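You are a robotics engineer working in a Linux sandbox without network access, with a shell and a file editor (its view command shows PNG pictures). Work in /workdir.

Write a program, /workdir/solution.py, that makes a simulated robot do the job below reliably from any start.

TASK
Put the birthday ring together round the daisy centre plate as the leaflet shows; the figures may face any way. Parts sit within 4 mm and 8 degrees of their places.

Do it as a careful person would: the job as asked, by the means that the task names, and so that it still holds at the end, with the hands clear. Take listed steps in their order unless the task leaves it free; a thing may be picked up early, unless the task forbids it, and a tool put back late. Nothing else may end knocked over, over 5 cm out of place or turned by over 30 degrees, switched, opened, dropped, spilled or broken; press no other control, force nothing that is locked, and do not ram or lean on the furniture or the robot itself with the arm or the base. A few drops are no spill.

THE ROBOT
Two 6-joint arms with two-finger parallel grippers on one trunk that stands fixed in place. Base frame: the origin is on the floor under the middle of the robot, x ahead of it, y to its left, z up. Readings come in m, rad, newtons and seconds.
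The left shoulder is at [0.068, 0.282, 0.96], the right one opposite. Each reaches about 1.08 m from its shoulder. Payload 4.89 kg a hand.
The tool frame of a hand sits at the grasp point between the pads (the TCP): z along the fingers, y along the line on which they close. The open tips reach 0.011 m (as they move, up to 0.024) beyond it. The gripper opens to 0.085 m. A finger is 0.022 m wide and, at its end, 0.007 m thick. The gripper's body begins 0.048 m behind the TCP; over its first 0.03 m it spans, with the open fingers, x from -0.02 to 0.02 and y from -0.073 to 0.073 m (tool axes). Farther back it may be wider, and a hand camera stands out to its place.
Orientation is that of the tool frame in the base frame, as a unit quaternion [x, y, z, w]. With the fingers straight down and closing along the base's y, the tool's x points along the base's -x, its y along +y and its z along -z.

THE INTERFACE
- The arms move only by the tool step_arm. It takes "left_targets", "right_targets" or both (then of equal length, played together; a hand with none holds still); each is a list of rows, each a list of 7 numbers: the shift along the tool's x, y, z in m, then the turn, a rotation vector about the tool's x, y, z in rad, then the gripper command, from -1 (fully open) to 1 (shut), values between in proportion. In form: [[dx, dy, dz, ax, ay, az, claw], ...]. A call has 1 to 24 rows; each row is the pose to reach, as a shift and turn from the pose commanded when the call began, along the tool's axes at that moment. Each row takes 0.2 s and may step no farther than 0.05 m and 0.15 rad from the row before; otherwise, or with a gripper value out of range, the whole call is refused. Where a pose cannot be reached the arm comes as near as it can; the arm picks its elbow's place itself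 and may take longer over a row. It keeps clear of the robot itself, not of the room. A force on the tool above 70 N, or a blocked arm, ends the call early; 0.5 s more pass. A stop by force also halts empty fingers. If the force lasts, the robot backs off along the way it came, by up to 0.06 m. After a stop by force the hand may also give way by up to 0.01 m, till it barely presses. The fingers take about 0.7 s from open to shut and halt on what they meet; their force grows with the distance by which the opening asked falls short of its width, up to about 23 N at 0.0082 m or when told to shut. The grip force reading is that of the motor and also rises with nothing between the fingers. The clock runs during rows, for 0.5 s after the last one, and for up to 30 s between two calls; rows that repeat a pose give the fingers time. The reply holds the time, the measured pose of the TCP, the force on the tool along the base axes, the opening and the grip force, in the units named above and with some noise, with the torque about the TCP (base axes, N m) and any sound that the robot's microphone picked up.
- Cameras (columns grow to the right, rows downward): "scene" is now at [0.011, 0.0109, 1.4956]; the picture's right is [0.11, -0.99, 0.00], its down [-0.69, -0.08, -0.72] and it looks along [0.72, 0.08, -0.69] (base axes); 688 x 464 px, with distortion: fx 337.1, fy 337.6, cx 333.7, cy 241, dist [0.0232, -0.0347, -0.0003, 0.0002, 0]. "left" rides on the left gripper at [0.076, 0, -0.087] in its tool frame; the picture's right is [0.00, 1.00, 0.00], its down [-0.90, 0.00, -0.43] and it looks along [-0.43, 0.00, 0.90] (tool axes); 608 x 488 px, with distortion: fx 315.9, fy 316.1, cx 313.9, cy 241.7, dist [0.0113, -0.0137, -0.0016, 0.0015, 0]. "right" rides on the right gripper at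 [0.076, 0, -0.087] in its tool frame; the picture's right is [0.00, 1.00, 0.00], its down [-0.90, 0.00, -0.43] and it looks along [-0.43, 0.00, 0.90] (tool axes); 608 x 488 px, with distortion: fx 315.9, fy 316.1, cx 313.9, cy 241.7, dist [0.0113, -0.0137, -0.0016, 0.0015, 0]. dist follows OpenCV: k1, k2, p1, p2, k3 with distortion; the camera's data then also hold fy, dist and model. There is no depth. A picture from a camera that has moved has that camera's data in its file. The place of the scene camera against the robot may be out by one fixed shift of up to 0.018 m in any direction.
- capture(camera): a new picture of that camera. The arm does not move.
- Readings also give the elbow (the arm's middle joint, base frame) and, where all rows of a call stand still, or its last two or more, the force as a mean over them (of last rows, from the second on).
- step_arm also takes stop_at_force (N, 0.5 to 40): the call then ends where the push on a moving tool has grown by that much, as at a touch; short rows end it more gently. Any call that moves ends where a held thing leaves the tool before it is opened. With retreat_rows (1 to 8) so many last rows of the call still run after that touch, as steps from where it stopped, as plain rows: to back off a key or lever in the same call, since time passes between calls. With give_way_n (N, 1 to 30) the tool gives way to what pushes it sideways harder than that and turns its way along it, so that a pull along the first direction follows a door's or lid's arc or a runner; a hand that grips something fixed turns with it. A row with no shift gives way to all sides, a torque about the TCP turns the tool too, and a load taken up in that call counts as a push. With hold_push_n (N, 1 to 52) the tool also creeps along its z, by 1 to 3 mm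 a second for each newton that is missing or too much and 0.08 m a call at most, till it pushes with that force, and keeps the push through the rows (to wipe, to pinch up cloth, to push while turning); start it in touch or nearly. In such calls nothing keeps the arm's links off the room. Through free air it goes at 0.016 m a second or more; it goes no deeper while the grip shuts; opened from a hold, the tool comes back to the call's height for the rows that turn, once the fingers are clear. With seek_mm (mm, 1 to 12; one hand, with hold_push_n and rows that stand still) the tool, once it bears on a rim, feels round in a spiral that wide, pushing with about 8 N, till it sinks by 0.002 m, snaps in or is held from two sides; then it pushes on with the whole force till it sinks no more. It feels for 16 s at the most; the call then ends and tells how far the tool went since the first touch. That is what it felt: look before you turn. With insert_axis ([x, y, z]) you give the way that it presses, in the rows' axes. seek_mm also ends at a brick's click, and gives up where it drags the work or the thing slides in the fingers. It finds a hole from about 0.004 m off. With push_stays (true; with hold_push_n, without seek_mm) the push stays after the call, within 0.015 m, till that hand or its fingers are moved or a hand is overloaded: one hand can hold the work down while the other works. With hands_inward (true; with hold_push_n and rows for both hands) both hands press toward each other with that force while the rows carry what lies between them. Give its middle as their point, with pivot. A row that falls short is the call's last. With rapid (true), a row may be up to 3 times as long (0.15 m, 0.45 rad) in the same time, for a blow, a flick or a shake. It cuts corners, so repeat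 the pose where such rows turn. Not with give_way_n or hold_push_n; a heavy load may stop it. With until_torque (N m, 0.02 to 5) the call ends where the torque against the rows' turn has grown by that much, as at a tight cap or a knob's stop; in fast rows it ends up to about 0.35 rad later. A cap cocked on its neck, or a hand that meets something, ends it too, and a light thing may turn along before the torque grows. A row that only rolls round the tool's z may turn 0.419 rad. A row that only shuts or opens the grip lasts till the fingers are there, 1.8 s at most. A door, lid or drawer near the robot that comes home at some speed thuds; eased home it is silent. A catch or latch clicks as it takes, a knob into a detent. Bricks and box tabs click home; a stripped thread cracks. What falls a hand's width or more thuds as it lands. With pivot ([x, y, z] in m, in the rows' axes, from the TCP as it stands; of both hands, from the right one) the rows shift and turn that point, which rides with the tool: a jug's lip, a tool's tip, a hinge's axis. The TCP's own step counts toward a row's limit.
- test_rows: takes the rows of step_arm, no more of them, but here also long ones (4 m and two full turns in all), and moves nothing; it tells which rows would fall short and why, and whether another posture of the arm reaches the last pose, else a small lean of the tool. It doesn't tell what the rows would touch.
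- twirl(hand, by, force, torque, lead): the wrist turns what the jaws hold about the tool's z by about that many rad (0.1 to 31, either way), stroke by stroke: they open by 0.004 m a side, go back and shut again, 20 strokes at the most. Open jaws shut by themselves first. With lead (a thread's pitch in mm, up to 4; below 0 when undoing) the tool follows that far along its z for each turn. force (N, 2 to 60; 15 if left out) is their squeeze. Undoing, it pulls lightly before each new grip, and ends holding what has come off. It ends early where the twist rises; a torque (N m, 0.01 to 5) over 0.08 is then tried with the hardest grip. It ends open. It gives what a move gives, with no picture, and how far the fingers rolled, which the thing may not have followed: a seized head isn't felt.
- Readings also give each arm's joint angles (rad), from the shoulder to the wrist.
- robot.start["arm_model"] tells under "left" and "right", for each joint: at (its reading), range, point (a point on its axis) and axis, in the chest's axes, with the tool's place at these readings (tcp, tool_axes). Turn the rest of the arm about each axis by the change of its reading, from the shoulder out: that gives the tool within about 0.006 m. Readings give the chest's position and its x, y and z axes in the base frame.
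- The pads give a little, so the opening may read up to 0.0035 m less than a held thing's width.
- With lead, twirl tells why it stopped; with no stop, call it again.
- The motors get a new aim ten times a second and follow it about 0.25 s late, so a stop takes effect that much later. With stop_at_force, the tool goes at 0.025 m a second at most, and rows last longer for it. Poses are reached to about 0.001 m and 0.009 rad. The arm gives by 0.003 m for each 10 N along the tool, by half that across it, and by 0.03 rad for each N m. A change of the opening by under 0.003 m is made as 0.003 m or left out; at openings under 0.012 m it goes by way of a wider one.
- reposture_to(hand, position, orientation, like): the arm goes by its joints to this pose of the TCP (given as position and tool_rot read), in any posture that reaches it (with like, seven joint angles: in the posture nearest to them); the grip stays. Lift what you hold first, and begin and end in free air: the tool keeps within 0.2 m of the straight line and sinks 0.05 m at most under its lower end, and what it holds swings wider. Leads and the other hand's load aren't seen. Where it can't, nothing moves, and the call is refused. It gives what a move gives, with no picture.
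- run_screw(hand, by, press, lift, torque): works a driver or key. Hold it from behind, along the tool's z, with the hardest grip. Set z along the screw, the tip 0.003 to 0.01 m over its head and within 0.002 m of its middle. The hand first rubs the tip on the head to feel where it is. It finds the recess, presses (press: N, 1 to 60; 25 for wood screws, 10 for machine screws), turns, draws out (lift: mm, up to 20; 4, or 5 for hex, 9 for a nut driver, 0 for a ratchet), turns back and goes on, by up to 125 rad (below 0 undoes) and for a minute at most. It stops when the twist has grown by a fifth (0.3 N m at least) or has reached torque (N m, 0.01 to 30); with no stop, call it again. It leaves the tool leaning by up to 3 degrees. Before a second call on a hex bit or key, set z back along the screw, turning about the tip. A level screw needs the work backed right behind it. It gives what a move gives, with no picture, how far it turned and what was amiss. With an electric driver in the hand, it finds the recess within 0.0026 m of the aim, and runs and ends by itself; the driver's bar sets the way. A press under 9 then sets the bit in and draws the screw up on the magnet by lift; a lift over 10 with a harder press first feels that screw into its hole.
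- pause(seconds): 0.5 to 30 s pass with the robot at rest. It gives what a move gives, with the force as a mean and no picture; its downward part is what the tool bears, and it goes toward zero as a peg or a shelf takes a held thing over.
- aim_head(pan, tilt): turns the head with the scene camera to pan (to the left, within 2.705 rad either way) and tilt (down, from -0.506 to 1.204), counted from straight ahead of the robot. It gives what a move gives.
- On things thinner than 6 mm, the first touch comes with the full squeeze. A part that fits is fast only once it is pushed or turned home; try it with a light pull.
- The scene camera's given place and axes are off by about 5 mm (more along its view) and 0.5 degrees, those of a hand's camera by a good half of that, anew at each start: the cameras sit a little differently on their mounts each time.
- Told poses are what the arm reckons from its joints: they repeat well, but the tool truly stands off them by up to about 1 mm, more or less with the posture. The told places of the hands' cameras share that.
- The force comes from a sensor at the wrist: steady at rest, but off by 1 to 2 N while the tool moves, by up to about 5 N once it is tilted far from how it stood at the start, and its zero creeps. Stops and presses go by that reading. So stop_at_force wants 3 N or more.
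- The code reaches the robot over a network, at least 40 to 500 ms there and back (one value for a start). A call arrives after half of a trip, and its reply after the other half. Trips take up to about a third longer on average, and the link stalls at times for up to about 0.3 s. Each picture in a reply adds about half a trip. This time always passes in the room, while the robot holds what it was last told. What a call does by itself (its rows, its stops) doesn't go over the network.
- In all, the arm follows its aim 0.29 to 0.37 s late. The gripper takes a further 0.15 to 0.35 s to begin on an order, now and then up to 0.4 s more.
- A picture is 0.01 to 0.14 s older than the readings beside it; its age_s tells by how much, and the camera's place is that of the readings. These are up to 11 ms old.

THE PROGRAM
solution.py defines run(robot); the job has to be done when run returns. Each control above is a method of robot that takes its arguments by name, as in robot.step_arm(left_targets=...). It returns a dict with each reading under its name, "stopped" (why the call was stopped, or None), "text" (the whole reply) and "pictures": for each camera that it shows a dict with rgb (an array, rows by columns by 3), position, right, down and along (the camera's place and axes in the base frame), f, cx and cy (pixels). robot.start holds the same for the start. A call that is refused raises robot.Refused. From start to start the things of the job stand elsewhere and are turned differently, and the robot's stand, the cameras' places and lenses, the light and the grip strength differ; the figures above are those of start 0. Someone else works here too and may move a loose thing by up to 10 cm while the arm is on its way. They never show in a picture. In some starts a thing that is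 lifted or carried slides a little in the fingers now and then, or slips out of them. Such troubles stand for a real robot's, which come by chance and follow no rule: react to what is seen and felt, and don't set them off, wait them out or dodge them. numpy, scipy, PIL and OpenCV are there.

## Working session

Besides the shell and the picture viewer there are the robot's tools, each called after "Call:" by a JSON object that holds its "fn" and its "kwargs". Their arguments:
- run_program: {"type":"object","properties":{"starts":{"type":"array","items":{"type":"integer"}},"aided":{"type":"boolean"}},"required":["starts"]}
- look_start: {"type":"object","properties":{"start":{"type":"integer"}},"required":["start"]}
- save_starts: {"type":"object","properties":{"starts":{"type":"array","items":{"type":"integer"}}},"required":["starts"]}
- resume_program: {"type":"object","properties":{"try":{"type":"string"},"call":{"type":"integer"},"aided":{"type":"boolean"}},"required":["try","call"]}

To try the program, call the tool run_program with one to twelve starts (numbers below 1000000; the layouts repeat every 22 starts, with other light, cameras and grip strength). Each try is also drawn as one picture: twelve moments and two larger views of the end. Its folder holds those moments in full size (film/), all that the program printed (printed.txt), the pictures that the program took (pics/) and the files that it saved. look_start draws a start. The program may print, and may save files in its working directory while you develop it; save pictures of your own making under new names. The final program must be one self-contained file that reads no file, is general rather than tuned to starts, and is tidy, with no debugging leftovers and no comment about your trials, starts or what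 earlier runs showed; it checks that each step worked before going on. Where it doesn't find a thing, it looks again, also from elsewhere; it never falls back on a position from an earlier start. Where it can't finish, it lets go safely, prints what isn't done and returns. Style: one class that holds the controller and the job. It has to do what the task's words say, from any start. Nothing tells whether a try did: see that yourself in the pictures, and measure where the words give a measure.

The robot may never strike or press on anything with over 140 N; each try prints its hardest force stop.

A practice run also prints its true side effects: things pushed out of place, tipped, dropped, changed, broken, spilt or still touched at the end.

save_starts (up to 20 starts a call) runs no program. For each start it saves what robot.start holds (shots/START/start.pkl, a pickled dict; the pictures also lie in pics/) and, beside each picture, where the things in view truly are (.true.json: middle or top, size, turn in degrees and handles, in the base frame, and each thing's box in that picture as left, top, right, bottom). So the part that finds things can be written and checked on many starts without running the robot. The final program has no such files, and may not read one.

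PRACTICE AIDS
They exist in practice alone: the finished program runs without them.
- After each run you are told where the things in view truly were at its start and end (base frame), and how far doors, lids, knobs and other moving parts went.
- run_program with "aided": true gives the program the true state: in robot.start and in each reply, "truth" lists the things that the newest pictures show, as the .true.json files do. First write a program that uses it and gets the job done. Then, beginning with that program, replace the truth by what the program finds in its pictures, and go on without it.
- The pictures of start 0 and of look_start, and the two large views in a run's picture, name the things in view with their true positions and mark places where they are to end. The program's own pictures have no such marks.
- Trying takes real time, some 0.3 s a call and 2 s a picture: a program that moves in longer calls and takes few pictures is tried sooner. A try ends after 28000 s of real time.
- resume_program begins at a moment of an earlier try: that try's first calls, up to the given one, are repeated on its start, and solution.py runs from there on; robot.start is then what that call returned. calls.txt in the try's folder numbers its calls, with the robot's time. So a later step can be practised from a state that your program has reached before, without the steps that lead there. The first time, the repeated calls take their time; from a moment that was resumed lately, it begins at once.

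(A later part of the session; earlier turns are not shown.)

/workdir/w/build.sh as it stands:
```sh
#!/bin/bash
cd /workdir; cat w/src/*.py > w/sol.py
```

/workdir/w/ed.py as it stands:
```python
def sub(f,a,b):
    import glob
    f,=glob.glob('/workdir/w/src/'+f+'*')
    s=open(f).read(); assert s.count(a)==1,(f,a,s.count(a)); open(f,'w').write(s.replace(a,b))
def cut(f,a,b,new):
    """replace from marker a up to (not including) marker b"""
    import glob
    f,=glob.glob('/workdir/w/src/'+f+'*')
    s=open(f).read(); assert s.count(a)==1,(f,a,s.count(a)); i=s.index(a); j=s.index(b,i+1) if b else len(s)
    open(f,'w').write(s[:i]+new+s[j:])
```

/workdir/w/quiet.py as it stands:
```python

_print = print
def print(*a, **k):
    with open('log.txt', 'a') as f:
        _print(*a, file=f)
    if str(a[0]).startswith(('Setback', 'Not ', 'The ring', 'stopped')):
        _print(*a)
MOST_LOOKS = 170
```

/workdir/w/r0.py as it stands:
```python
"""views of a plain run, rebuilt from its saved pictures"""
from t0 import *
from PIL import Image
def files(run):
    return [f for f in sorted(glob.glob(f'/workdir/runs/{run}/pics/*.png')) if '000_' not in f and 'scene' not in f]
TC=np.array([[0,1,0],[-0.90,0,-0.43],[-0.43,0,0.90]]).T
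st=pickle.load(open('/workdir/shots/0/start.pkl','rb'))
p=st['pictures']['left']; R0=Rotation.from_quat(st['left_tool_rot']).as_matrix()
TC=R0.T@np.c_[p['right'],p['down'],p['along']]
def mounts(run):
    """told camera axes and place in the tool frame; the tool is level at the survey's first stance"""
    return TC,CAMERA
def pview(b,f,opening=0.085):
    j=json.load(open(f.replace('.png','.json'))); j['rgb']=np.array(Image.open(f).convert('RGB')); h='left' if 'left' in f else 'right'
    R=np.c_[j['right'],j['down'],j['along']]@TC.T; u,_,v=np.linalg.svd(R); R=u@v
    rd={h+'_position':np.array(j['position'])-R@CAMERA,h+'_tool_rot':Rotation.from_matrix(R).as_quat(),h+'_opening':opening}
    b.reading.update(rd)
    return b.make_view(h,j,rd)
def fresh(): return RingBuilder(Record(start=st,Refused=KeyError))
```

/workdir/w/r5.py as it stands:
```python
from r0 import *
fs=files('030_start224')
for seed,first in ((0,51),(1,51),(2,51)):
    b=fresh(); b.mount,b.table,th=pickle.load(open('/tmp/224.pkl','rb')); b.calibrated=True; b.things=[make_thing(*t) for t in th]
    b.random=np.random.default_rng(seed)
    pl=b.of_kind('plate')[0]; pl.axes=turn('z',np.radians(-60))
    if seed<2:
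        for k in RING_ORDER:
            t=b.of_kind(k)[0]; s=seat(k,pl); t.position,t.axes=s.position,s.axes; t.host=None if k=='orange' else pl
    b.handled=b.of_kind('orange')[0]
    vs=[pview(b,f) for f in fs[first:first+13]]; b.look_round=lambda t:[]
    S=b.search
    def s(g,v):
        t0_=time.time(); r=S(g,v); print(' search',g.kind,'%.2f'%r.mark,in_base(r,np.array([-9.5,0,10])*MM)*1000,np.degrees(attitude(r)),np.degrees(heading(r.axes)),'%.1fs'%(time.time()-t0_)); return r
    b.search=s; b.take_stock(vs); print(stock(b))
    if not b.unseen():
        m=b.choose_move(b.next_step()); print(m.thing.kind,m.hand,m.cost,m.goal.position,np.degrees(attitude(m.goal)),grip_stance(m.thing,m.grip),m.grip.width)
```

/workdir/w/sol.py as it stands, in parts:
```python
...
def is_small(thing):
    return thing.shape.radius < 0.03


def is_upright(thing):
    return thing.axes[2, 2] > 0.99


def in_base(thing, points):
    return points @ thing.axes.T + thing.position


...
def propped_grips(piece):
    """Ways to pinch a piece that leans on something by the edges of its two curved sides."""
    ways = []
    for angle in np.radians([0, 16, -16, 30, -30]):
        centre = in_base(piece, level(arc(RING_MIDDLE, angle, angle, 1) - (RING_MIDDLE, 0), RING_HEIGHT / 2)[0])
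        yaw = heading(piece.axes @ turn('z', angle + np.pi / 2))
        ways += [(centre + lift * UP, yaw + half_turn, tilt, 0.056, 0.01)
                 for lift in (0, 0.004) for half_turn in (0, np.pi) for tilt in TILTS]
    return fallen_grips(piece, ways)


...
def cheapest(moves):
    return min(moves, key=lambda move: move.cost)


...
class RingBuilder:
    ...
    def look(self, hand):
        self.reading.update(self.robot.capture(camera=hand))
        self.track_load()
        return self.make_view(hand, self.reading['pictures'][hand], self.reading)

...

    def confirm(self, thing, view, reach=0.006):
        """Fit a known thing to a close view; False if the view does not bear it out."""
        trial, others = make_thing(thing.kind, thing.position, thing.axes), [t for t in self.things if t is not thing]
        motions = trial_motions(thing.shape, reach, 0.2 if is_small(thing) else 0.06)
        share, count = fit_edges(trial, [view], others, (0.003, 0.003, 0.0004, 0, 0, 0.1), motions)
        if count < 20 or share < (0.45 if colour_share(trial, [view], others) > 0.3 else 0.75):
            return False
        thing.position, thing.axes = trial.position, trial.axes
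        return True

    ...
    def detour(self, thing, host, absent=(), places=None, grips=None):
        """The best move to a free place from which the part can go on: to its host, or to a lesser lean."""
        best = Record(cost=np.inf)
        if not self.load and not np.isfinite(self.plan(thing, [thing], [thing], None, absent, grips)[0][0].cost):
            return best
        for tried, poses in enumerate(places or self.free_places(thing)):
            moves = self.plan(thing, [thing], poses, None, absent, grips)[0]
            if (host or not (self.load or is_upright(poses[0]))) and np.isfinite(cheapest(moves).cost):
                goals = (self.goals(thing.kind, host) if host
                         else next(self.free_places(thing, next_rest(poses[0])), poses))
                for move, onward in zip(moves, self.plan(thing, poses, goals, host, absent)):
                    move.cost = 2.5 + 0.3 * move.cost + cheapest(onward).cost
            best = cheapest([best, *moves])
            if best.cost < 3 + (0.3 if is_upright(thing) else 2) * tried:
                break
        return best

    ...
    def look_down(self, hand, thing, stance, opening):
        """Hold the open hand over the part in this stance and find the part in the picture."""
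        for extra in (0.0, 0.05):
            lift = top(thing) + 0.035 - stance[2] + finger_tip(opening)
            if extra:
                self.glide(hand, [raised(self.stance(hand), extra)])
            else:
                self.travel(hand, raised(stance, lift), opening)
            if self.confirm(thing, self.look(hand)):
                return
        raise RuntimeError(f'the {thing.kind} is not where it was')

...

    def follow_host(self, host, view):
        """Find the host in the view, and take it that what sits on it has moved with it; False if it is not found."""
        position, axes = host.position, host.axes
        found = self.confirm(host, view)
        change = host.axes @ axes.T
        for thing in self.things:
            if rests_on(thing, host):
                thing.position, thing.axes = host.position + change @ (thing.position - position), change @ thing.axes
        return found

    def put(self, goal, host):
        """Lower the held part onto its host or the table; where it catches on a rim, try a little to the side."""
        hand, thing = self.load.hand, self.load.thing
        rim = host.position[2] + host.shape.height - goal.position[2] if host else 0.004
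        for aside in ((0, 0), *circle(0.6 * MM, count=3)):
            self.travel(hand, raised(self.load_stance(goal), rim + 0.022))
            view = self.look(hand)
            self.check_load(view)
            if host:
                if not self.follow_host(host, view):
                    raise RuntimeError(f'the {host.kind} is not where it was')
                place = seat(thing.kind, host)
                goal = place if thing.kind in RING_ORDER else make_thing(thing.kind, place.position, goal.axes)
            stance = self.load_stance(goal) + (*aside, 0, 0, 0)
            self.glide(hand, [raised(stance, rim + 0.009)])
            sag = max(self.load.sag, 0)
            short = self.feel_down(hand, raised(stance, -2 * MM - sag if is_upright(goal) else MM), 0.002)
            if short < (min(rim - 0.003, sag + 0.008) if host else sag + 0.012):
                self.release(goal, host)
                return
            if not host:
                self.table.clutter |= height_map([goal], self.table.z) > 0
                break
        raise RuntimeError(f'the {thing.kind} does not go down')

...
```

```bash
cd /workdir/w; python - <<'E'
from ed import *
sub('70','''            if (host or not (self.load or is_upright(poses[0]))) and np.isfinite(cheapest(moves).cost):
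''','''            still_lying = is_small(thing) and not is_upright(poses[0])
            if (host or still_lying and not self.load) and np.isfinite(cheapest(moves).cost):
''')
sub('40','''    for angle in np.radians([0, 16, -16, 30, -30]):
        centre = in_base(piece''','''    for angle in np.radians([0, 16, -16]):
        centre = in_base(piece''')
E
./build.sh; python r5.py; awk 'length>120' sol.py; cat x_tilt.py
```

```text
 search orange 0.88 [937.64 160.64 762.11] [41.55 25.08 -0.  ] 35.19462127743446 5.4s
 search orange 0.88 [937.64 160.64 762.11] [41.55 25.08 -0.  ] 35.19488290427112 5.0s
unseen [] ra87 pl91 ye*94 bl*89 gr*85 ho87 ho85 ho85 ho79 fi76 he80 la78 da78 ca94 ca91 ca90 ca85 or88
orange left 0.9002481920655792 [0.68 0.21 0.75] [41.55 25.08 -0.  ] [ 0.92  0.19  0.78 -0.68  0.26] 0.056
 search orange 0.88 [937.64 160.64 762.12] [41.55 25.08 -0.  ] 35.194513177255885 4.9s
 search orange 0.88 [937.64 160.64 762.11] [41.56 25.08 -0.  ] 35.18934793630587 4.9s
unseen [] ra87 pl91 ye*94 bl*89 gr*85 ho87 ho85 ho85 ho79 fi76 he80 la78 da78 ca94 ca91 ca90 ca85 or88
orange left 0.9002694732899915 [0.68 0.21 0.75] [41.56 25.08 -0.  ] [ 0.92  0.19  0.78 -0.68  0.26] 0.056
 search orange 0.00 [975.35 336.94 754.47] [-23.45  28.11   0.  ] 23.897147422726885 4.2s
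 search orange 0.88 [937.64 160.64 762.11] [41.55 25.08 -0.  ] 35.19248502130856 5.0s
 search orange 0.88 [937.64 160.64 762.11] [41.56 25.08 -0.  ] 35.18794278734611 4.9s
unseen [] ra87 pl71 ye*88 bl*89 gr*85 ho87 ho85 ho85 ho79 fi76 he80 la78 da78 ca94 ca91 ca90 ca85 or88
orange left 0.9002694732899915 [0.68 0.21 0.75] [41.56 25.08 -0.  ] [ 0.92  0.19  0.78 -0.68  0.26] 0.056

class Tilt(Debug):
    def next_step(self):
        return [k for k in super().next_step() if k in ('yellow', 'green')]

    def run(self):
        self.survey()
        t, = self.of_kind('yellow')
        m = self.plan(t, [t], [t])[0][0]
        self.handled = t
        self.reach(m.hand, t, m.grip)
        self.grasp(m.hand, t, m.grip)
        which = int(self.of_kind('plate')[0].position[0] * 1000) % 3
        other, = self.of_kind(('blue', 'plate', 'blue')[which])
        place = other.position + [(-0.035, 0.0, 0.026), (-0.085, 0.01, 0.026), (-0.02, -0.05, 0.026)][which]
        self.travel(m.hand, self.load_stance(make_thing(t.kind, place, t.axes @ turn('z', 0.3 * which))))
        self.load = None
        self.set_opening(m.hand, 0.08)
        self.say('dropped', which)
        super().run()

MOST_LOOKS = 80
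def run(robot):
    try:
        Tilt(robot).run()
    except SystemExit:
        print('stopped for study')
```

```bash
cd /workdir/w; cat sol.py dbg.py quiet.py > ../solution.py
```

```text
(no output)
```

Call:
{"fn": "resume_program", "kwargs": {"try": "030_start224", "call": 172, "aided": true}}

```text
start 224: the program ran to its end; ended at 1207 s after 370 calls; force stops 0; side effects: none; picture: runs/031_start224/film.png
truly, at the start (base frame, m): daisy centre plate middle [0.858, 0.109, 0.75], turned 120.0 degrees; green ring piece middle [0.85, 0.345, 0.75], turned 0.0 degrees; brass candle holder middle [1.013, -0.072, 0.752], turned -95.0 degrees; cream candle middle [0.796, -0.064, 0.779], turned -96.0 degrees; heart figure middle [0.66, 0.036, 0.764], turned 105.0 degrees; yellow ring piece middle [0.655, 0.346, 0.75], turned -2.0 degrees; brass candle holder middle [0.873, -0.167, 0.752], turned 105.0 degrees; cream candle middle [0.79, -0.116, 0.779], turned -96.0 degrees; daisy figure middle [0.901, -0.113, 0.767], turned -82.0 degrees; orange ring piece middle [0.973, 0.334, 0.75], turned 10.0 degrees; brass candle holder middle [0.616, 0.129, 0.752], turned 147.0 degrees; cream candle middle [0.784, -0.169, 0.779], turned -96.0 degrees; ladybird figure middle [1.006, -0.186, 0.77], turned 77.0 degrees; blue ring piece middle [0.746, 0.365, 0.75], turned 3.0 degrees; brass candle holder middle [0.715, 0.069, 0.752], turned 165.0 degrees; cream candle middle [0.778, -0.222, 0.779], turned -96.0 degrees
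truly, at the end (base frame, m): daisy centre plate middle [0.858, 0.108, 0.75], turned 120.0 degrees; green ring piece middle [0.788, 0.068, 0.75], turned -150.0 degrees; brass candle holder middle [0.769, 0.097, 0.759], turned -82.0 degrees; cream candle middle [0.949, 0.121, 0.787], turned -90.0 degrees; heart figure middle [0.803, 0.037, 0.771], turned 165.0 degrees; yellow ring piece middle [0.899, 0.037, 0.75], turned -60.0 degrees; brass candle holder middle [0.847, 0.197, 0.759], turned 156.0 degrees; cream candle middle [0.871, 0.018, 0.787], turned -79.0 degrees; daisy figure middle [0.93, 0.052, 0.774], turned -165.0 degrees; orange ring piece middle [0.928, 0.148, 0.75], turned 31.0 degrees; brass candle holder middle [0.948, 0.12, 0.759], turned 144.0 degrees; cream candle middle [0.847, 0.197, 0.787], turned -61.0 degrees; ladybird figure middle [0.913, 0.179, 0.777], turned -180.0 degrees; blue ring piece middle [0.818, 0.177, 0.75], turned 120.0 degrees; brass candle holder middle [0.87, 0.018, 0.759], turned 163.0 degrees; cream candle middle [0.77, 0.097, 0.787], turned -67.0 degrees
Setback: the candle did not stay where it was put
Setback: the candle did not stay where it was put
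The ring is complete.
```

```bash
cd /workdir/runs/031_start224; head -40 log.txt | cut -c1-200; echo ...; grep -n -B9 -A3 "Setback" log.txt | cut -c1-200; grep feel log.txt | awk '{printf "%s ", $3}'
```

```text
 486.4   #16 close orange 3 0.89 -> 0.87 [944.6 165.6 758.9] [41.3 25.  -0. ] err [-0.5  0.6 -0.2  0.2] tilt 25
 486.4 stock z 0.7398 unseen [] ra94 pl93 ye*95 bl*88 gr*87 ho86 ho85 ho85 ho84 fi74 he81 la80 da77 ca96 ca89 ca85 ca83 or86
 486.4   TRUE orange ring piece [0.938, 0.16, 0.763] yaw 35.0 tilt 25 [0.736, 0.79]
 486.4 MOVE orange left to table cost 1.1 [941.4 162.8] [676.8 209.2] [-39.2  15. ] [-39.2  15. ] LEAN 25->25 w56
 496.7   #17 confirm orange True 0.87/185 moved [ 0.1 -0.2 -0.2] err [-0.4  0.4 -0.4  0.2] tilt 25
 502.0   feel 0.8 [ 1.  -0.2]  [-1.2 -1.5  1. ]
 511.8   #18 load 0.7372881355932204 moved [-0.2  0.2 -0.3] [0.1 0.2 0.4] err [-0.5  0.9  0.7 -0.2] tilt 24 open 53.0
 516.7   feel -0.5 [ 0.2 -0.8]  [-2.2 -1.3  0.2]
 579.9 stock z 0.7398 unseen [] ra92 pl93 ye*95 or91 bl*91 gr*84 ho87 ho85 ho84 ho80 fi77 he78 la82 da79 ca95 ca91 ca87 ca83
 579.9 MOVE orange left to plate cost 0.9 [678.5 210.6] [936.7 154.3] [-52.8   8. ] [-59.8   8. ]
 595.7   #32 confirm orange True 0.90/192 moved [-0.2 -0.1 -0.4] err [-0.3  0.7 -0.1  0.1] tilt 0
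 600.2   feel 0.7 [ 0.1 -0. ]  [-1.6 -1.4  0.3]
 602.8   #33 load 0.8652482269503546 moved [-0.1  0.7 -0.1] [ 0.   0.3 -0.1] err [ 0.2  0.1  0.1 -0.1] tilt 0 open 50.7
 610.5   #34 load 0.8514764568327448 moved [ 0.  -0.3 -0.1] [-0.  -0.  -0.1] err [-0.3  0.7 -0.2  0.2] tilt 1 open 50.7
 610.5   #34 confirm plate True 0.95/174 moved [ 0.2 -0.6 -0.3] err [ 0.1  0.4 -0.6  0.3] tilt 0
 617.2   feel 2.4 [ 0.4 -0.1]  [-2.  -1.6  3.8]
 621.5   #35 confirm plate True 0.97/193 moved [ 0.4 -0.2 -0.3] err [-0.5  0.2 -1.   0.1] tilt 0
 621.5   #35 confirm orange True 0.87/183 moved [ 0.4 -0.2 -0.3] err [ 0.2  0.8 -0.9  0.2] tilt 0
 621.5 MOVE holder left to orange cost 0.8 [616.4 129.6] [948.9 120.4] [-11.3  15. ] [-15.  15.]
 630.6   #36 confirm holder True 0.86/97 moved [ 0.1 -0.1  0. ] err [ 0.5  0.5  0.6 -0. ] tilt 0
 635.0   feel -0.2 [ 0.2 -0.4]  [-1.8 -0.9  1.1]
 647.4   #37 load 0.6666666666666666 moved [-0.2 -0.  -0.2] [ 0. -0. -0.] err [ 0.4  0.1 -0.  -0. ] tilt 0 open 15.0
 647.4   #37 confirm orange True 0.98/144 moved [0.  0.1 0.4] err [ 0.3  0.8 -0.5  0.3] tilt 0
 653.2   feel 3.2 [0.2 0.6]  [-2.9 -0.6  5. ]
 657.1   #38 confirm orange True 0.96/137 moved [-0.2  0.1  0.2] err [ 0.1  1.  -0.3  0.3] tilt 0
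 657.1   #38 confirm holder True 0.80/87 moved [ 0.9 -0.4  0. ] err [ 1.   0.6 -0.5 -0. ] tilt 0
 657.1 MOVE holder left to yellow cost 0.2 [714.7  69.8] [871.2  18.7] [-13.3   8. ] [-15.   8.]
 664.9   #39 confirm holder True 0.82/97 moved [ 0.6 -0.1  0. ] err [ 0.3  0.8  0.1 -0. ] tilt 0
 669.3   feel 0.1 [-0.4 -0.2]  [-1.  -1.2  0.9]
 677.9   #40 load 0.5405405405405406 moved [0.1 0.  0.1] [-0. -0. -0.] err [ 1.2  0.6  0.2 -0. ] tilt 1 open 15.6
 677.9   #40 confirm yellow True 0.96/92 moved [-0.   0.6  0.5] err [-0.3  1.  -1.2  0. ] tilt 0
 683.7   feel 3.0 [0.1 0.4]  [-2.  -0.1  4.5]
 687.6   #41 confirm yellow True 0.96/90 moved [-0.2  0.1  0.4] err [-0.5  1.  -0.9 -0.1] tilt 0
 687.6   #41 confirm holder True 0.64/92 moved [ 0.  -0.4  0.1] err [ 0.1  0.3 -1.1 -0. ] tilt 0
 687.6 MOVE holder right to blue cost 3.0 [ 873.7 -166.8] [847.3 197.7] [-1.1 29. ] [45. 29.]
 700.0   #42 confirm holder True 0.88/99 moved [ 1.3 -0.3  0.1] err [ 2.  -0.1 -0.5 -0. ] tilt 0
 704.3   feel -0.3 [-0.3 -0.1]  [ 0.6 -1.1  0.9]
 714.0   #43 load 0.6417910447761194 moved [1.4 0.1 2.4] [-0. -0. -0.] err [ 1.7  2.3 -1.9 -0. ] tilt 4 open 14.3
 714.0   #43 confirm blue True 0.95/121 moved [ 0.4 -0.   0.1] err [ 0.4 -0.3 -0.7 -0.3] tilt 0
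 720.2   feel 4.0 [0.5 0.3] stop [ 0.3 -0.5  1.6]
...
88- 936.3   #62 confirm ladybird True 0.61/71 moved [-0.3  0.3 -0. ] err [ 0.4  1.1 -0.9 -0.1] tilt 0
89- 936.3 MOVE candle left to holder cost 0.8 [796.2 -63.4] [949.  120.8] [-21.2  15. ] [-15.  15.]
90- 941.6   #63 confirm candle True 0.99/92 moved [-0.2  0.4  0.1] err [ 0.1  0.9 -1.1  0. ] tilt 0
91- 947.1   feel -0.0 [-0.6  0.1]  [-1.8 -0.5  0.1]
92- 955.9   #64 load 0.7358490566037735 moved [-0.6 -0.2 -0.7] [ 0.  -0.1 -0. ] err [-0.2  0.4 -0.2  0. ] tilt 1 open 11.9
93- 955.9   #64 confirm holder True 0.73/93 moved [-0.7  0.1  0.1] err [ 0.3  1.  -0.6 -0. ] tilt 0
94- 962.5   feel 2.0 [ 0.3 -0.2]  [-1.8 -0.1  4.1]
95- 966.2   #65 confirm holder True 0.52/61 moved [ 4.9 -5.6 -0. ] err [ 5.1 -4.6 -0.6 -0. ] tilt 0
96- 966.2   #65 confirm candle True 0.97/89 moved [-0.2  0.3  0.1] err [-0.5  0.3 -0.6  0. ] tilt 0
97:Setback: the candle did not stay where it was put
98-1027.7 stock z 0.7398 unseen [] ra90 pl93 ye*89 or*85 bl*84 gr*85 ho*79 ho*73 ho*90 ho*80 fi*65 he*83 la*74 da*77 ca*79 ca90 ca87 ca87
99-1027.7 MOVE candle left to holder cost 0.2 [ 790.3 -116.2] [870.  19.] [-31.9   8. ] [-15.   8.]
100-1043.9   #79 confirm candle True 0.96/91 moved [-0.3  0.6  0. ] err [-0.   0.5 -1.   0. ] tilt 0
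--
114-1098.0   #84 confirm candle True 1.00/82 moved [-1.1  0.6  0. ] err [-1.8  0.9  1.1  0. ] tilt 0
115-1098.0 MOVE candle right to holder cost 0.2 [ 778.6 -221.7] [769.   97.5] [0.5 8. ] [30.  8.]
116-1106.0   #85 confirm candle True 0.98/90 moved [-0.8  0.4  0. ] err [-0.2  0.7 -0.7  0. ] tilt 0
117-1111.7   feel -0.4 [ 0.5 -0.6]  [ 0.1 -0.7  0.7]
118-1121.3   #86 load 0.6140350877192983 moved [0.3 0.1 1.8] [-0.  -0.1  0. ] err [-0.7 -0.2 -3.   0. ] tilt 1 open 11.9
119-1121.3   #86 confirm holder True 0.93/88 moved [ 0.1 -0.6 -0. ] err [ 0.1 -0.1  1.  -0. ] tilt 0
120-1128.1   feel 0.3 [0.2 0.1]  [-0.4 -1.3  1.9]
121-1131.7   #87 confirm holder True 0.89/65 moved [0.5 0.5 0.1] err [ 0.6  0.3  1.  -0. ] tilt 0
122-1131.7   #87 confirm candle True 0.88/80 moved [-2.5 -1.2 -0.1] err [-3.2 -1.3  0.9  0. ] tilt 0
123:Setback: the candle did not stay where it was put
124-1196.1 stock z 0.7398 unseen [] ra87 pl95 ye*94 or*90 bl*85 gr*83 ho*87 ho*90 ho*92 ho*78 fi*65 he*88 la*75 da*77 ca*79 ca*78 ca*89 ca*83
125-The ring is complete.
0.8 -0.5 0.7 2.4 -0.2 3.2 0.1 3.0 -0.3 4.0 0.6 2.2 0.6 2.7 -0.0 2.3 0.4 5.5 -0.4 2.4 0.4 2.0 -0.0 2.0 -0.2 0.7 0.4 0.9 -0.4 0.3 
```

```bash
cd /workdir/w; grep -n "confirm(\|follow_host(" sol.py; python - <<'E'
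from ed import *
sub('60','''    def confirm(self, thing, view, reach=0.006):
        """Fit a known thing to a close view; False if the view does not bear it out."""''','''    def confirm(self, thing, view, reach):
        """Fit a known thing to a close view, within the reach of its place; False if the view does not bear it out."""''')
sub('70','''self.confirm(thing, self.look(hand)):''','''self.confirm(thing, self.look(hand), 0.006):''')
sub('70','''    def follow_host(self, host, view):''','''    def follow_host(self, host, view, reach):''')
sub('70','''self.confirm(host, view)''','''self.confirm(host, view, reach)''')
sub('70','''if not self.follow_host(host, view):''','''if not self.follow_host(host, view, 0.006):''')
sub('70','''            self.follow_host(host, view)
        if not self.confirm(thing, view) or''','''            self.follow_host(host, view, 0.002)
        if not self.confirm(thing, view, 0.002 if host else 0.006) or''')
E
./build.sh; awk 'length>120' sol.py; cat sol.py dbg.py quiet.py > ../solution.py
```

```text
1533:    def confirm(self, thing, view, reach=0.006):
1788:            if self.confirm(thing, self.look(hand)):
1855:    def follow_host(self, host, view):
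1858:        found = self.confirm(host, view)
1874:                if not self.follow_host(host, view):
1917:            self.follow_host(host, view)
1918:        if not self.confirm(thing, view) or host and not sits(thing, host):
```

Call:
{"fn": "run_program", "kwargs": {"starts": [223,224,226,230,229,46], "aided": true}}

```text
start 223: the program ran to its end; ended at 864 s after 459 calls; force stops 0; side effects: none; picture: runs/032_start223/film.png
truly, at the start (base frame, m): daisy centre plate middle [0.75, 0.1, 0.75], turned -12.0 degrees; green ring piece middle [0.857, 0.314, 0.75], turned -4.0 degrees; brass candle holder middle [0.95, 0.056, 0.752], turned 122.0 degrees; cream candle middle [0.831, -0.053, 0.779], turned -83.0 degrees; heart figure middle [0.954, -0.29, 0.764], turned 22.0 degrees; yellow ring piece middle [0.665, 0.36, 0.75], turned 7.0 degrees; brass candle holder middle [0.63, -0.172, 0.752], turned -46.0 degrees; cream candle middle [0.837, -0.106, 0.779], turned -83.0 degrees; daisy figure middle [0.752, -0.306, 0.767], turned 163.0 degrees; orange ring piece middle [0.979, 0.27, 0.75], turned -164.0 degrees; brass candle holder middle [0.625, -0.107, 0.752], turned 64.0 degrees; cream candle middle [0.844, -0.158, 0.779], turned -83.0 degrees; ladybird figure middle [0.902, 0.137, 0.77], turned -167.0 degrees; blue ring piece middle [0.764, 0.345, 0.75], turned 0.0 degrees; brass candle holder middle [1.041, -0.236, 0.752], turned -56.0 degrees; cream candle middle [0.85, -0.211, 0.779], turned -83.0 degrees
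truly, at the end (base frame, m): daisy centre plate middle [0.751, 0.1, 0.75], turned -12.0 degrees; green ring piece middle [0.768, 0.179, 0.75], turned 78.0 degrees; brass candle holder middle [0.701, 0.026, 0.759], turned 127.0 degrees; cream candle middle [0.803, 0.174, 0.787], turned -67.0 degrees; heart figure middle [0.735, 0.189, 0.771], turned 30.0 degrees; yellow ring piece middle [0.671, 0.117, 0.75], turned 169.0 degrees; brass candle holder middle [0.825, 0.049, 0.759], turned -39.0 degrees; cream candle middle [0.825, 0.05, 0.787], turned -69.0 degrees; daisy figure middle [0.662, 0.084, 0.774], turned -150.0 degrees; orange ring piece middle [0.735, 0.021, 0.75], turned -102.0 degrees; brass candle holder middle [0.803, 0.174, 0.759], turned 74.0 degrees; cream candle middle [0.701, 0.026, 0.787], turned -60.0 degrees; ladybird figure middle [0.768, 0.012, 0.777], turned 165.0 degrees; blue ring piece middle [0.83, 0.083, 0.75], turned -12.0 degrees; brass candle holder middle [0.676, 0.152, 0.759], turned -38.0 degrees; cream candle middle [0.676, 0.152, 0.787], turned -50.0 degrees
Setback: the orange does not go down
Setback: the holder slipped out of the fingers
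The ring is complete.

start 224: the program ran to its end; ended at 866 s after 397 calls; force stops 0; side effects: none; picture: runs/032_start224/film.png
truly, at the start (base frame, m): daisy centre plate middle [0.858, 0.109, 0.75], turned 120.0 degrees; green ring piece middle [0.85, 0.345, 0.75], turned 0.0 degrees; brass candle holder middle [1.013, -0.072, 0.752], turned -95.0 degrees; cream candle middle [0.796, -0.064, 0.779], turned -96.0 degrees; heart figure middle [0.66, 0.036, 0.764], turned 105.0 degrees; yellow ring piece middle [0.655, 0.346, 0.75], turned -2.0 degrees; brass candle holder middle [0.873, -0.167, 0.752], turned 105.0 degrees; cream candle middle [0.79, -0.116, 0.779], turned -96.0 degrees; daisy figure middle [0.901, -0.113, 0.767], turned -82.0 degrees; orange ring piece middle [0.973, 0.334, 0.75], turned 10.0 degrees; brass candle holder middle [0.616, 0.129, 0.752], turned 147.0 degrees; cream candle middle [0.784, -0.169, 0.779], turned -96.0 degrees; ladybird figure middle [1.006, -0.186, 0.77], turned 77.0 degrees; blue ring piece middle [0.746, 0.365, 0.75], turned 3.0 degrees; brass candle holder middle [0.715, 0.069, 0.752], turned 165.0 degrees; cream candle middle [0.778, -0.222, 0.779], turned -96.0 degrees
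truly, at the end (base frame, m): daisy centre plate middle [0.86, 0.109, 0.75], turned 120.0 degrees; green ring piece middle [0.79, 0.069, 0.75], turned -150.0 degrees; brass candle holder middle [0.771, 0.098, 0.759], turned -83.0 degrees; cream candle middle [0.949, 0.122, 0.787], turned -83.0 degrees; heart figure middle [0.805, 0.038, 0.771], turned 165.0 degrees; yellow ring piece middle [0.9, 0.039, 0.75], turned -60.0 degrees; brass candle holder middle [0.847, 0.198, 0.759], turned 157.0 degrees; cream candle middle [0.872, 0.02, 0.787], turned -77.0 degrees; daisy figure middle [0.931, 0.054, 0.774], turned -165.0 degrees; orange ring piece middle [0.929, 0.15, 0.75], turned 31.0 degrees; brass candle holder middle [0.872, 0.02, 0.759], turned 143.0 degrees; cream candle middle [0.847, 0.198, 0.787], turned -77.0 degrees; ladybird figure middle [0.913, 0.181, 0.777], turned 179.0 degrees; blue ring piece middle [0.818, 0.179, 0.75], turned 120.0 degrees; brass candle holder middle [0.949, 0.122, 0.759], turned 165.0 degrees; cream candle middle [0.771, 0.098, 0.787], turned -77.0 degrees
Setback: the yellow slipped out of the fingers
The ring is complete.

start 226: the program ran to its end; ended at 1399 s after 596 calls; force stops 0; side effects: none; picture: runs/032_start226/film.png
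truly, at the start (base frame, m): daisy centre plate middle [0.833, 0.079, 0.75], turned -84.0 degrees; green ring piece middle [0.875, 0.331, 0.75], turned -8.0 degrees; brass candle holder middle [0.836, -0.318, 0.752], turned -70.0 degrees; cream candle middle [0.833, -0.096, 0.779], turned -107.0 degrees; heart figure middle [0.945, 0.219, 0.764], turned 99.0 degrees; yellow ring piece middle [0.661, 0.359, 0.75], turned 177.0 degrees; brass candle holder middle [0.656, 0.202, 0.752], turned 124.0 degrees; cream candle middle [0.818, -0.146, 0.779], turned -107.0 degrees; daisy figure middle [0.967, 0.007, 0.767], turned 148.0 degrees; orange ring piece middle [0.987, 0.411, 0.75], turned -175.0 degrees; brass candle holder middle [0.68, 0.022, 0.752], turned 12.0 degrees; cream candle middle [0.803, -0.197, 0.779], turned -107.0 degrees; ladybird figure middle [0.782, 0.216, 0.77], turned -100.0 degrees; blue ring piece middle [0.764, 0.345, 0.75], turned 0.0 degrees; brass candle holder middle [0.62, 0.061, 0.752], turned -163.0 degrees; cream candle middle [0.788, -0.248, 0.779], turned -107.0 degrees
truly, at the end (base frame, m): daisy centre plate middle [0.834, 0.078, 0.75], turned -83.0 degrees; green ring piece middle [0.843, -0.002, 0.75], turned -84.0 degrees; brass candle holder middle [0.81, -0.008, 0.759], turned -50.0 degrees; cream candle middle [0.714, 0.231, 0.787], turned -76.0 degrees; heart figure middle [0.878, 0.0, 0.771], turned 165.0 degrees; yellow ring piece middle [0.914, 0.086, 0.75], turned 6.0 degrees; brass candle holder middle [0.748, 0.103, 0.759], turned 110.0 degrees; cream candle middle [0.92, 0.052, 0.787], turned -92.0 degrees; daisy figure middle [0.912, 0.121, 0.774], turned 165.0 degrees; orange ring piece middle [0.684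, 0.212, 0.75], turned 120.0 degrees; brass candle holder middle [0.714, 0.231, 0.759], turned 32.0 degrees; cream candle middle [0.663, 0.028, 0.775], turned -82.0 degrees; ladybird figure middle [0.653, 0.197, 0.777], turned -171.0 degrees; blue ring piece middle [0.753, 0.069, 0.75], turned -175.0 degrees; brass candle holder middle [0.92, 0.052, 0.759], turned 171.0 degrees; cream candle middle [0.809, -0.008, 0.787], turned -89.0 degrees
Setback: the holder is not where it was
stopped for study

start 230: the program ran to its end; ended at 710 s after 383 calls; force stops 0; side effects: none; picture: runs/032_start230/film.png
truly, at the start (base frame, m): daisy centre plate middle [0.729, 0.217, 0.75], turned -72.0 degrees; green ring piece middle [0.883, 0.486, 0.75], turned 15.0 degrees; brass candle holder middle [0.918, -0.169, 0.752], turned 121.0 degrees; cream candle middle [0.857, 0.034, 0.779], turned -90.0 degrees; heart figure middle [0.942, -0.114, 0.764], turned -71.0 degrees; yellow ring piece middle [0.639, 0.466, 0.75], turned 156.0 degrees; brass candle holder middle [0.924, -0.005, 0.752], turned 161.0 degrees; cream candle middle [0.857, -0.019, 0.779], turned -90.0 degrees; daisy figure middle [0.857, -0.187, 0.767], turned -70.0 degrees; orange ring piece middle [0.912, 0.201, 0.75], turned 9.0 degrees; brass candle holder middle [0.646, -0.058, 0.752], turned -55.0 degrees; cream candle middle [0.857, -0.072, 0.779], turned -90.0 degrees; ladybird figure middle [0.668, 0.076, 0.77], turned -90.0 degrees; blue ring piece middle [0.768, 0.459, 0.75], turned -8.0 degrees; brass candle holder middle [0.646, -0.161, 0.752], turned -65.0 degrees; cream candle middle [0.857, -0.125, 0.779], turned -90.0 degrees
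truly, at the end (base frame, m): daisy centre plate middle [0.729, 0.216, 0.75], turned -72.0 degrees; green ring piece middle [0.754, 0.139, 0.75], turned -71.0 degrees; brass candle holder middle [0.723, 0.126, 0.759], turned 140.0 degrees; cream candle middle [0.82, 0.209, 0.787], turned -72.0 degrees; heart figure middle [0.788, 0.148, 0.771], turned -15.0 degrees; yellow ring piece middle [0.806, 0.241, 0.75], turned 19.0 degrees; brass candle holder middle [0.736, 0.306, 0.759], turned 157.0 degrees; cream candle middle [0.736, 0.307, 0.787], turned -57.0 degrees; daisy figure middle [0.798, 0.275, 0.774], turned -134.0 degrees; orange ring piece middle [0.704, 0.293, 0.75], turned 108.0 degrees; brass candle holder middle [0.64, 0.223, 0.759], turned -52.0 degrees; cream candle middle [0.723, 0.126, 0.787], turned -67.0 degrees; ladybird figure middle [0.67, 0.285, 0.777], turned 0.0 degrees; blue ring piece middle [0.652, 0.191, 0.75], turned -162.0 degrees; brass candle holder middle [0.82, 0.209, 0.759], turned -29.0 degrees; cream candle middle [0.64, 0.223, 0.787], turned -57.0 degrees
Setback: the green is not where it was
The ring is complete.

start 229: the program ran to its end; ended at 750 s after 350 calls; force stops 0; side effects: none; picture: runs/032_start229/film.png
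truly, at the start (base frame, m): daisy centre plate middle [0.708, 0.142, 0.75], turned 171.0 degrees; green ring piece middle [0.903, 0.196, 0.75], turned -137.0 degrees; brass candle holder middle [1.037, -0.149, 0.752], turned 106.0 degrees; cream candle middle [0.857, -0.066, 0.779], turned -90.0 degrees; heart figure middle [0.795, -0.303, 0.764], turned -120.0 degrees; yellow ring piece middle [0.69, 0.425, 0.75], turned -67.0 degrees; brass candle holder middle [0.7, -0.008, 0.752], turned -37.0 degrees; cream candle middle [0.857, -0.119, 0.779], turned -90.0 degrees; daisy figure middle [0.807, 0.018, 0.767], turned -159.0 degrees; orange ring piece middle [0.962, 0.391, 0.75], turned 4.0 degrees; brass candle holder middle [0.88, 0.066, 0.752], turned -109.0 degrees; cream candle middle [0.857, -0.172, 0.779], turned -90.0 degrees; ladybird figure middle [0.918, -0.032, 0.77], turned 100.0 degrees; blue ring piece middle [0.842, 0.398, 0.75], turned -3.0 degrees; brass candle holder middle [0.652, -0.112, 0.752], turned -8.0 degrees; cream candle middle [0.857, -0.225, 0.779], turned -90.0 degrees
truly, at the end (base frame, m): daisy centre plate middle [0.708, 0.141, 0.75], turned 171.0 degrees; green ring piece middle [0.628, 0.153, 0.75], turned 171.0 degrees; brass candle holder middle [0.661, 0.064, 0.759], turned 125.0 degrees; cream candle middle [0.756, 0.218, 0.787], turned -74.0 degrees; heart figure middle [0.621, 0.119, 0.771], turned -150.0 degrees; yellow ring piece middle [0.695, 0.061, 0.75], turned -99.0 degrees; brass candle holder middle [0.631, 0.188, 0.759], turned -36.0 degrees; cream candle middle [0.631, 0.187, 0.787], turned -63.0 degrees; daisy figure middle [0.729, 0.053, 0.774], turned -150.0 degrees; orange ring piece middle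 [0.788, 0.129, 0.75], turned -8.0 degrees; brass candle holder middle [0.755, 0.218, 0.759], turned -91.0 degrees; cream candle middle [0.66, 0.064, 0.787], turned -63.0 degrees; ladybird figure middle [0.794, 0.163, 0.777], turned 165.0 degrees; blue ring piece middle [0.721, 0.221, 0.75], turned 82.0 degrees; brass candle holder middle [0.785, 0.095, 0.759], turned -37.0 degrees; cream candle middle [0.785, 0.095, 0.787], turned -63.0 degrees
The ring is complete.

start 46: the program ran to its end; ended at 866 s after 451 calls; force stops 0; side effects: none; picture: runs/032_start46/film.png
truly, at the start (base frame, m): daisy centre plate middle [0.692, 0.112, 0.75], turned -170.0 degrees; green ring piece middle [0.787, 0.361, 0.75], turned 172.0 degrees; brass candle holder middle [0.614, -0.106, 0.752], turned -82.0 degrees; cream candle middle [0.857, -0.066, 0.779], turned -90.0 degrees; heart figure middle [0.959, -0.087, 0.764], turned 128.0 degrees; yellow ring piece middle [0.687, 0.393, 0.75], turned 3.0 degrees; brass candle holder middle [0.684, -0.092, 0.752], turned 76.0 degrees; cream candle middle [0.857, -0.119, 0.779], turned -90.0 degrees; daisy figure middle [0.887, 0.015, 0.767], turned -155.0 degrees; orange ring piece middle [0.96, 0.377, 0.75], turned 167.0 degrees; brass candle holder middle [0.651, -0.265, 0.752], turned -10.0 degrees; cream candle middle [0.857, -0.172, 0.779], turned -90.0 degrees; ladybird figure middle [1.014, -0.001, 0.77], turned 53.0 degrees; blue ring piece middle [0.899, 0.124, 0.75], turned -87.0 degrees; brass candle holder middle [0.663, -0.021, 0.752], turned 157.0 degrees; cream candle middle [0.857, -0.225, 0.779], turned -90.0 degrees
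truly, at the end (base frame, m): daisy centre plate middle [0.716, 0.113, 0.75], turned -170.0 degrees; green ring piece middle [0.703, 0.192, 0.75], turned 100.0 degrees; brass candle holder middle [0.805, 0.093, 0.759], turned -101.0 degrees; cream candle middle [0.628, 0.132, 0.787], turned -73.0 degrees; heart figure middle [0.669, 0.188, 0.771], turned -150.0 degrees; yellow ring piece middle [0.637, 0.099, 0.75], turned -170.0 degrees; brass candle holder middle [0.628, 0.132, 0.759], turned 56.0 degrees; cream candle middle [0.805, 0.093, 0.787], turned -67.0 degrees; daisy figure middle [0.64, 0.065, 0.774], turned -150.0 degrees; orange ring piece middle [0.73, 0.033, 0.75], turned -80.0 degrees; brass candle holder middle [0.697, 0.025, 0.759], turned 6.0 degrees; cream candle middle [0.697, 0.025, 0.787], turned -78.0 degrees; ladybird figure middle [0.765, 0.037, 0.777], turned -15.0 degrees; blue ring piece middle [0.796, 0.127, 0.75], turned 10.0 degrees; brass candle holder middle [0.737, 0.201, 0.759], turned -100.0 degrees; cream candle middle [0.737, 0.202, 0.787], turned -64.0 degrees
Setback: the green slipped out of the fingers
Setback: the candle did not stay where it was put
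The ring is complete.
```

```bash
cd /workdir/runs/032_start226; grep -E "MOVE|stock|close|Setback|TRUE|False" log.txt | cut -c1-190; cd ../032_start223; grep -B20 -A6 "does not go" log.txt | cut -c1-170; cd ../032_start46;  grep -B6 "did not stay" log.txt | cut -c1-170
```

```text
  54.4 stock z 0.7399 unseen [] ra92 pl89 ye95 or95 bl96 gr94 ho92 ho89 ho86 ho83 fi82 he90 la81 da82 ca90 ca87 ca83 ca80
  54.4 MOVE yellow left to plate cost 1.6 [651.3 359.7] [921.8  87.3] [102.5   8. ] [-68.1   8. ]
 107.0 MOVE green left to plate cost 0.4 [883.8 328.7] [841.5 -11.5] [82.4  8. ] [5.7 8. ]
 139.6 MOVE orange left to table cost 4.0 [977.5 409.7] [872. 284.] [79.4 22. ] [-16.  22.]
 170.1 MOVE blue left to plate cost 0.5 [772.5 344.4] [743.2  68.7] [89.8  8. ] [-84.1   8. ]
 204.1 MOVE orange left to plate cost 0.2 [871.8 284.4] [823.8 166.8] [-0.1 -8. ] [ 5.9 -8. ]
 232.4 MOVE holder left to yellow cost 0.8 [619.3  60.9] [919.8  52.3] [-14.5  15. ] [-30.  15.]
 264.1 MOVE holder left to blue cost 0.0 [654.9 201.9] [746.7 103.3] [-14.5   0. ] [-30.   0.]
 293.3 MOVE holder left to orange cost 0.0 [679.5  21.1] [858.6 163.7] [-14.8   0. ] [-15.   0.]
 321.5 MOVE holder right to green cost 0.0 [ 835.3 -318.8] [807.9  -8.7] [-1.1  0. ] [15.  0.]
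 351.8 MOVE daisy left to yellow cost 2.9 [966.5   6.4] [912.  120.3] [-32.2  29. ] [-15.  29.]
 386.3 MOVE heart left to green cost 1.3 [944.4 218.9] [876.3  -1.9] [-81.1  15. ] [-15.  15.]
 412.7 MOVE ladybird left to orange cost 0.2 [780.8 215.8] [790.2 156.9] [80.1  0. ] [-15.   0.]
 441.3 MOVE fir left to table cost 3.9 [1017.2   39.3] [656.  68.] [-15.  35.] [-15.  35.]
 469.1 MOVE fir right to blue cost 0.0 [656.4  67.9] [753.1  34.5] [32.2  0. ] [30.  0.]
 500.1 MOVE candle left to holder cost 0.8 [832.2 -96. ] [858.4 163.4] [-20.7  15. ] [-15.  15.]
 532.2 MOVE candle left to holder cost 1.0 [ 817.1 -146.9] [919.3  51.1] [-29.5  15. ] [-15.  15.]
 558.0 MOVE candle right to holder cost 0.0 [ 787.1 -248.6] [809.   -8.8] [-2.2  0. ] [15.  0.]
 588.4 MOVE candle right to holder cost 0.0 [ 802.1 -197.8] [747.5 102.4] [0.6 0. ] [30.  0.]
 706.3   #89 close holder 4 0.77 -> 0.73 [747.6 102.9 764.1] [-109.9  179.  -116.1] err [-0.4 -0.1  5.   0. ] tilt 0
 732.0   #93 close holder 4 0.81 -> 0.78 [919.5  51.8 759.3] [176.9   2.3  -2.3] err [-0.5 -0.2  0.4  0. ] tilt 0
 754.1   #97 close holder 4 0.76 -> 0.77 [858.4 163.3 759.5] [-150.8    3.   152.7] err [-0.6 -0.7  0.6 -0. ] tilt 0
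 780.7   #101 close holder 4 0.83 -> 0.75 [809.   -9.1 760.5] [170.4   1.6  12.9] err [-1.  -1.1  1.6 -0. ] tilt 0
 832.6   #105 close fir 4 0.68 -> 0.66 [753.2  34.  779.3] [ 144.4    0.4 -150.7] 
 858.8   #109 close fir 4 0.49 -> 0.33 [ 729.  -498.8  758.4] [-120.4  136.5    4.7] 
 884.6   #113 close fir 4 0.27 -> 0.26 [864.6   8.3 762.4] [166.   72.3   2.8] 
 914.8   #117 close heart 4 0.86 -> 0.77 [877.6  -1.2 771.4] [-144.     0.4  -90. ] err [-0.4 -1.2  0.4  0.1] tilt 0
 945.0   #121 close ladybird 4 0.73 -> 0.67 [789.4 156.6 777.3] [-153.4    1.1   -0. ] err [-0.6 -0.4  0.6 -0.2] tilt 0
 972.0   #125 close daisy 4 0.80 -> 0.86 [911.9 120.3 774.6] [47.8  0.2 90. ] err [-0.1 -0.7  0.8 -0.7] tilt 0
1009.1   #126 close candle 1 0.70 -> 0.62 [1042.5 -351.9  759.4] [99.  80.8  9.3] err [ 233.9 -346.1  -27.9   -0. ] tilt 0
1035.3   #130 close candle 4 0.66 -> 0.39 [925.3  48.5 784. ] [151.5  20.3  10.5] err [ 6.  -3.9 -5.1 -0. ] tilt 0
1062.3   #134 close candle 4 0.64 -> 0.44 [ 748.5 -520.5  746.6] [-90.   90.1   2.3] err [ -60.5 -510.3  -40.4    0. ] tilt 0
1095.5   #138 close candle 4 0.71 -> 0.70 [748.  103.1 799.7] [-42.6   0.1  34.4] err [-0.   0.1 10.5  0. ] tilt 0
1152.5   #142 close candle 4 0.66 -> 0.40 [926.4  47.7 783.4] [148.9  19.2  -9.7] err [ 7.1 -4.7 -5.8 -0. ] tilt 0
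1191.3   #146 close candle 4 0.60 -> 0.42 [ 747.8 -522.6  748.8] [-92.   83.1 -22.1] err [ -61.1 -512.4  -38.5   -0. ] tilt 0
1250.4   #150 close candle 4 0.66 -> 0.75 [919.4  51.6 791.2] [ 14.4   0.2 -12. ] err [-0.6 -0.4  1.9  0. ] tilt 0
1250.4 stock z 0.7399 unseen [] ra87 pl90 ye94 or85 bl89 gr88 ho73 ho78 ho76 ho74 fi65 he77 la67 da85 ca62 ca70 ca63 ca74
1250.4 MOVE candle left to table cost 0.0 [748.  103.1] [664.  28.] [-8.2  0. ] [-15.   0.]
1288.9 MOVE orange left to table cost 0.1 [822.5 167. ] [680. 220.] [5.8 0. ] [30.  0.]
1326.0 MOVE holder left to table cost 0.1 [858.4 163.3] [656.  84.] [-13.1   0. ] [-45.   0.]
1344.4   #158 confirm holder False 0.22/92 moved [0. 0. 0.] err [110.4  60.3   0.6  -0. ] tilt 0
1346.2   #159 confirm holder False 0.14/92 moved [0. 0. 0.] err [110.4  60.3   0.6  -0. ] tilt 0
Setback: the holder is not where it was
 126.9   #20 confirm plate True 0.93/188 moved [-0.1 -0.6 -0.2] err [ 0.3  0.1  0.2 -0.1] tilt 0
 132.8   feel 2.8 [ 0.7 -0.1] stop [-0.7  0.2  1.7]
 136.0   #21 confirm plate True 0.95/241 moved [0.6 0.1 0.2] err [-0.1 -0.7  0.3 -0.1] tilt 0
 136.0   #21 confirm green True 0.87/157 moved [0.1 0.1 0.3] err [ 0.1 -0.2  0.5 -0.3] tilt 0
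 136.0 MOVE orange left to plate cost 2.0 [970.5 267.3] [732.   12.3] [-74.5  15. ] [-12.1  15. ]
 142.4   #22 confirm orange True 0.96/199 moved [0.2 0.4 0.3] err [ 0.8  0.2  1.  -0.7] tilt 0
 145.8   feel 0.5 [-0.1  0.4]  [ 0.4 -0.1 -0.1]
 147.9   #23 load 0.930379746835443 moved [-0.2 -0.5 -0.3] [-0.   0.1 -0. ] err [0.3 0.  1.3 0.4] tilt 0 open 50.8
 155.1   #24 load 0.44936708860759494 moved [7.3 0.1 2.1] [-0.1  2.6 -0.5] err [-4.8  1.   0.5 -3.7] tilt 4 open 49.7
 155.1   #24 confirm plate True 0.93/182 moved [-0.2  0.2  0.2] err [-0.3 -0.5  0.5 -0.1] tilt 0
 159.0   feel 26.1 [-0.2  0.1] stop [-0.1 -0.5 -0.1]
 163.7   #25 load 0.44936708860759494 moved [ 0.3  0.  -0.2] [ 0.   0.3 -0. ] err [-5.   0.8 -0.  -4. ] tilt 2 open 49.7
 163.7   #25 confirm plate True 0.93/199 moved [-0.1 -0.   0.2] err [-0.4 -0.5  0.7 -0.2] tilt 0
 167.6   feel 25.7 [ 0.2 -0. ] stop [-0.2 -0.4  0.7]
 172.3   #26 load 0.39490445859872614 moved [ 0.2 -0.1 -0.3] [-0.   0.4 -0.1] err [-5.1  0.7  0.8 -3.5] tilt 2 open 49.7
 172.3   #26 confirm plate True 0.92/203 moved [-0.1 -0.2 -0.2] err [-0.4  0.3  0.6 -0.2] tilt 0
 176.3   feel 25.8 [ 0.4 -0.4] stop [-0.1 -0.4  0.2]
 181.1   #27 load 0.4601226993865031 moved [ 2.9 -0.1 -1.2] [0.2 3.7 0.5] err [-6.9  1.   1.4 -5.1] tilt 4 open 49.7
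 181.1   #27 confirm plate True 0.92/198 moved [0.2 0.3 0.2] err [-0.3  0.6  0.7 -0.2] tilt 0
 185.0   feel 25.6 [ 0.  -0.1] stop [-0.3 -0.5 -0.2]
Setback: the orange does not go down
 191.7   #28 load 0.44785276073619634 moved [0.5 0.3 0.4] [0.  0.1 0.1] err [-6.9 -0.5  0.8 -5.9] tilt 0 open 49.3
 196.1   feel 5.1 [0.2 0.2] stop [-1.1 -0.5  0. ]
 199.1   #29 confirm orange True 0.61/197 moved [4.5 0.2 0.1] err [-1.8  0.   0.9 -1.9] tilt 0
 251.1 stock z 0.7409 unseen [] ra87 pl91 ye*88 or93 bl93 gr*84 ho86 ho85 ho82 ho78 fi72 he90 la77 da81 ca89 ca82 ca79 ca75
 251.1 MOVE blue left to plate cost 0.5 [773.3 344.6] [838.5  81.5] [-90.1  -8. ] [-102.2   -8. ]
 268.4   #43 confirm blue True 0.88/156 moved [ 0.3 -0.5  0.2] err [ 0.1 -0.8  0.7 -0.1] tilt 0
 638.3   feel 0.1 [-0.5  0.4]  [ 0.9 -0.5  0.8]
 646.1   #82 load 0.8113207547169812 moved [-0.3 -0.1 -0.5] [ 0. -0.  0.] err [-0.5  0.3  0.4  0. ] tilt 0 open 11.8
 646.1   #82 confirm holder True 0.95/92 moved [-0.3  0.7  0.1] err [ 0.5  0.7 -0.3  0. ] tilt 0
 652.0   feel 3.1 [ 0.3 -0.3] stop [ 0.3 -0.9  1.2]
 655.2   #83 confirm holder True 0.92/65 moved [0.5 0.4 0.1] err [ 0.   1.  -0.3  0. ] tilt 0
 655.2   #83 confirm candle True 0.92/79 moved [-2.8 -1.2 -0.1] err [-3.  -1.1 -0.4  0. ] tilt 0
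Setback: the candle did not stay where it was put
```

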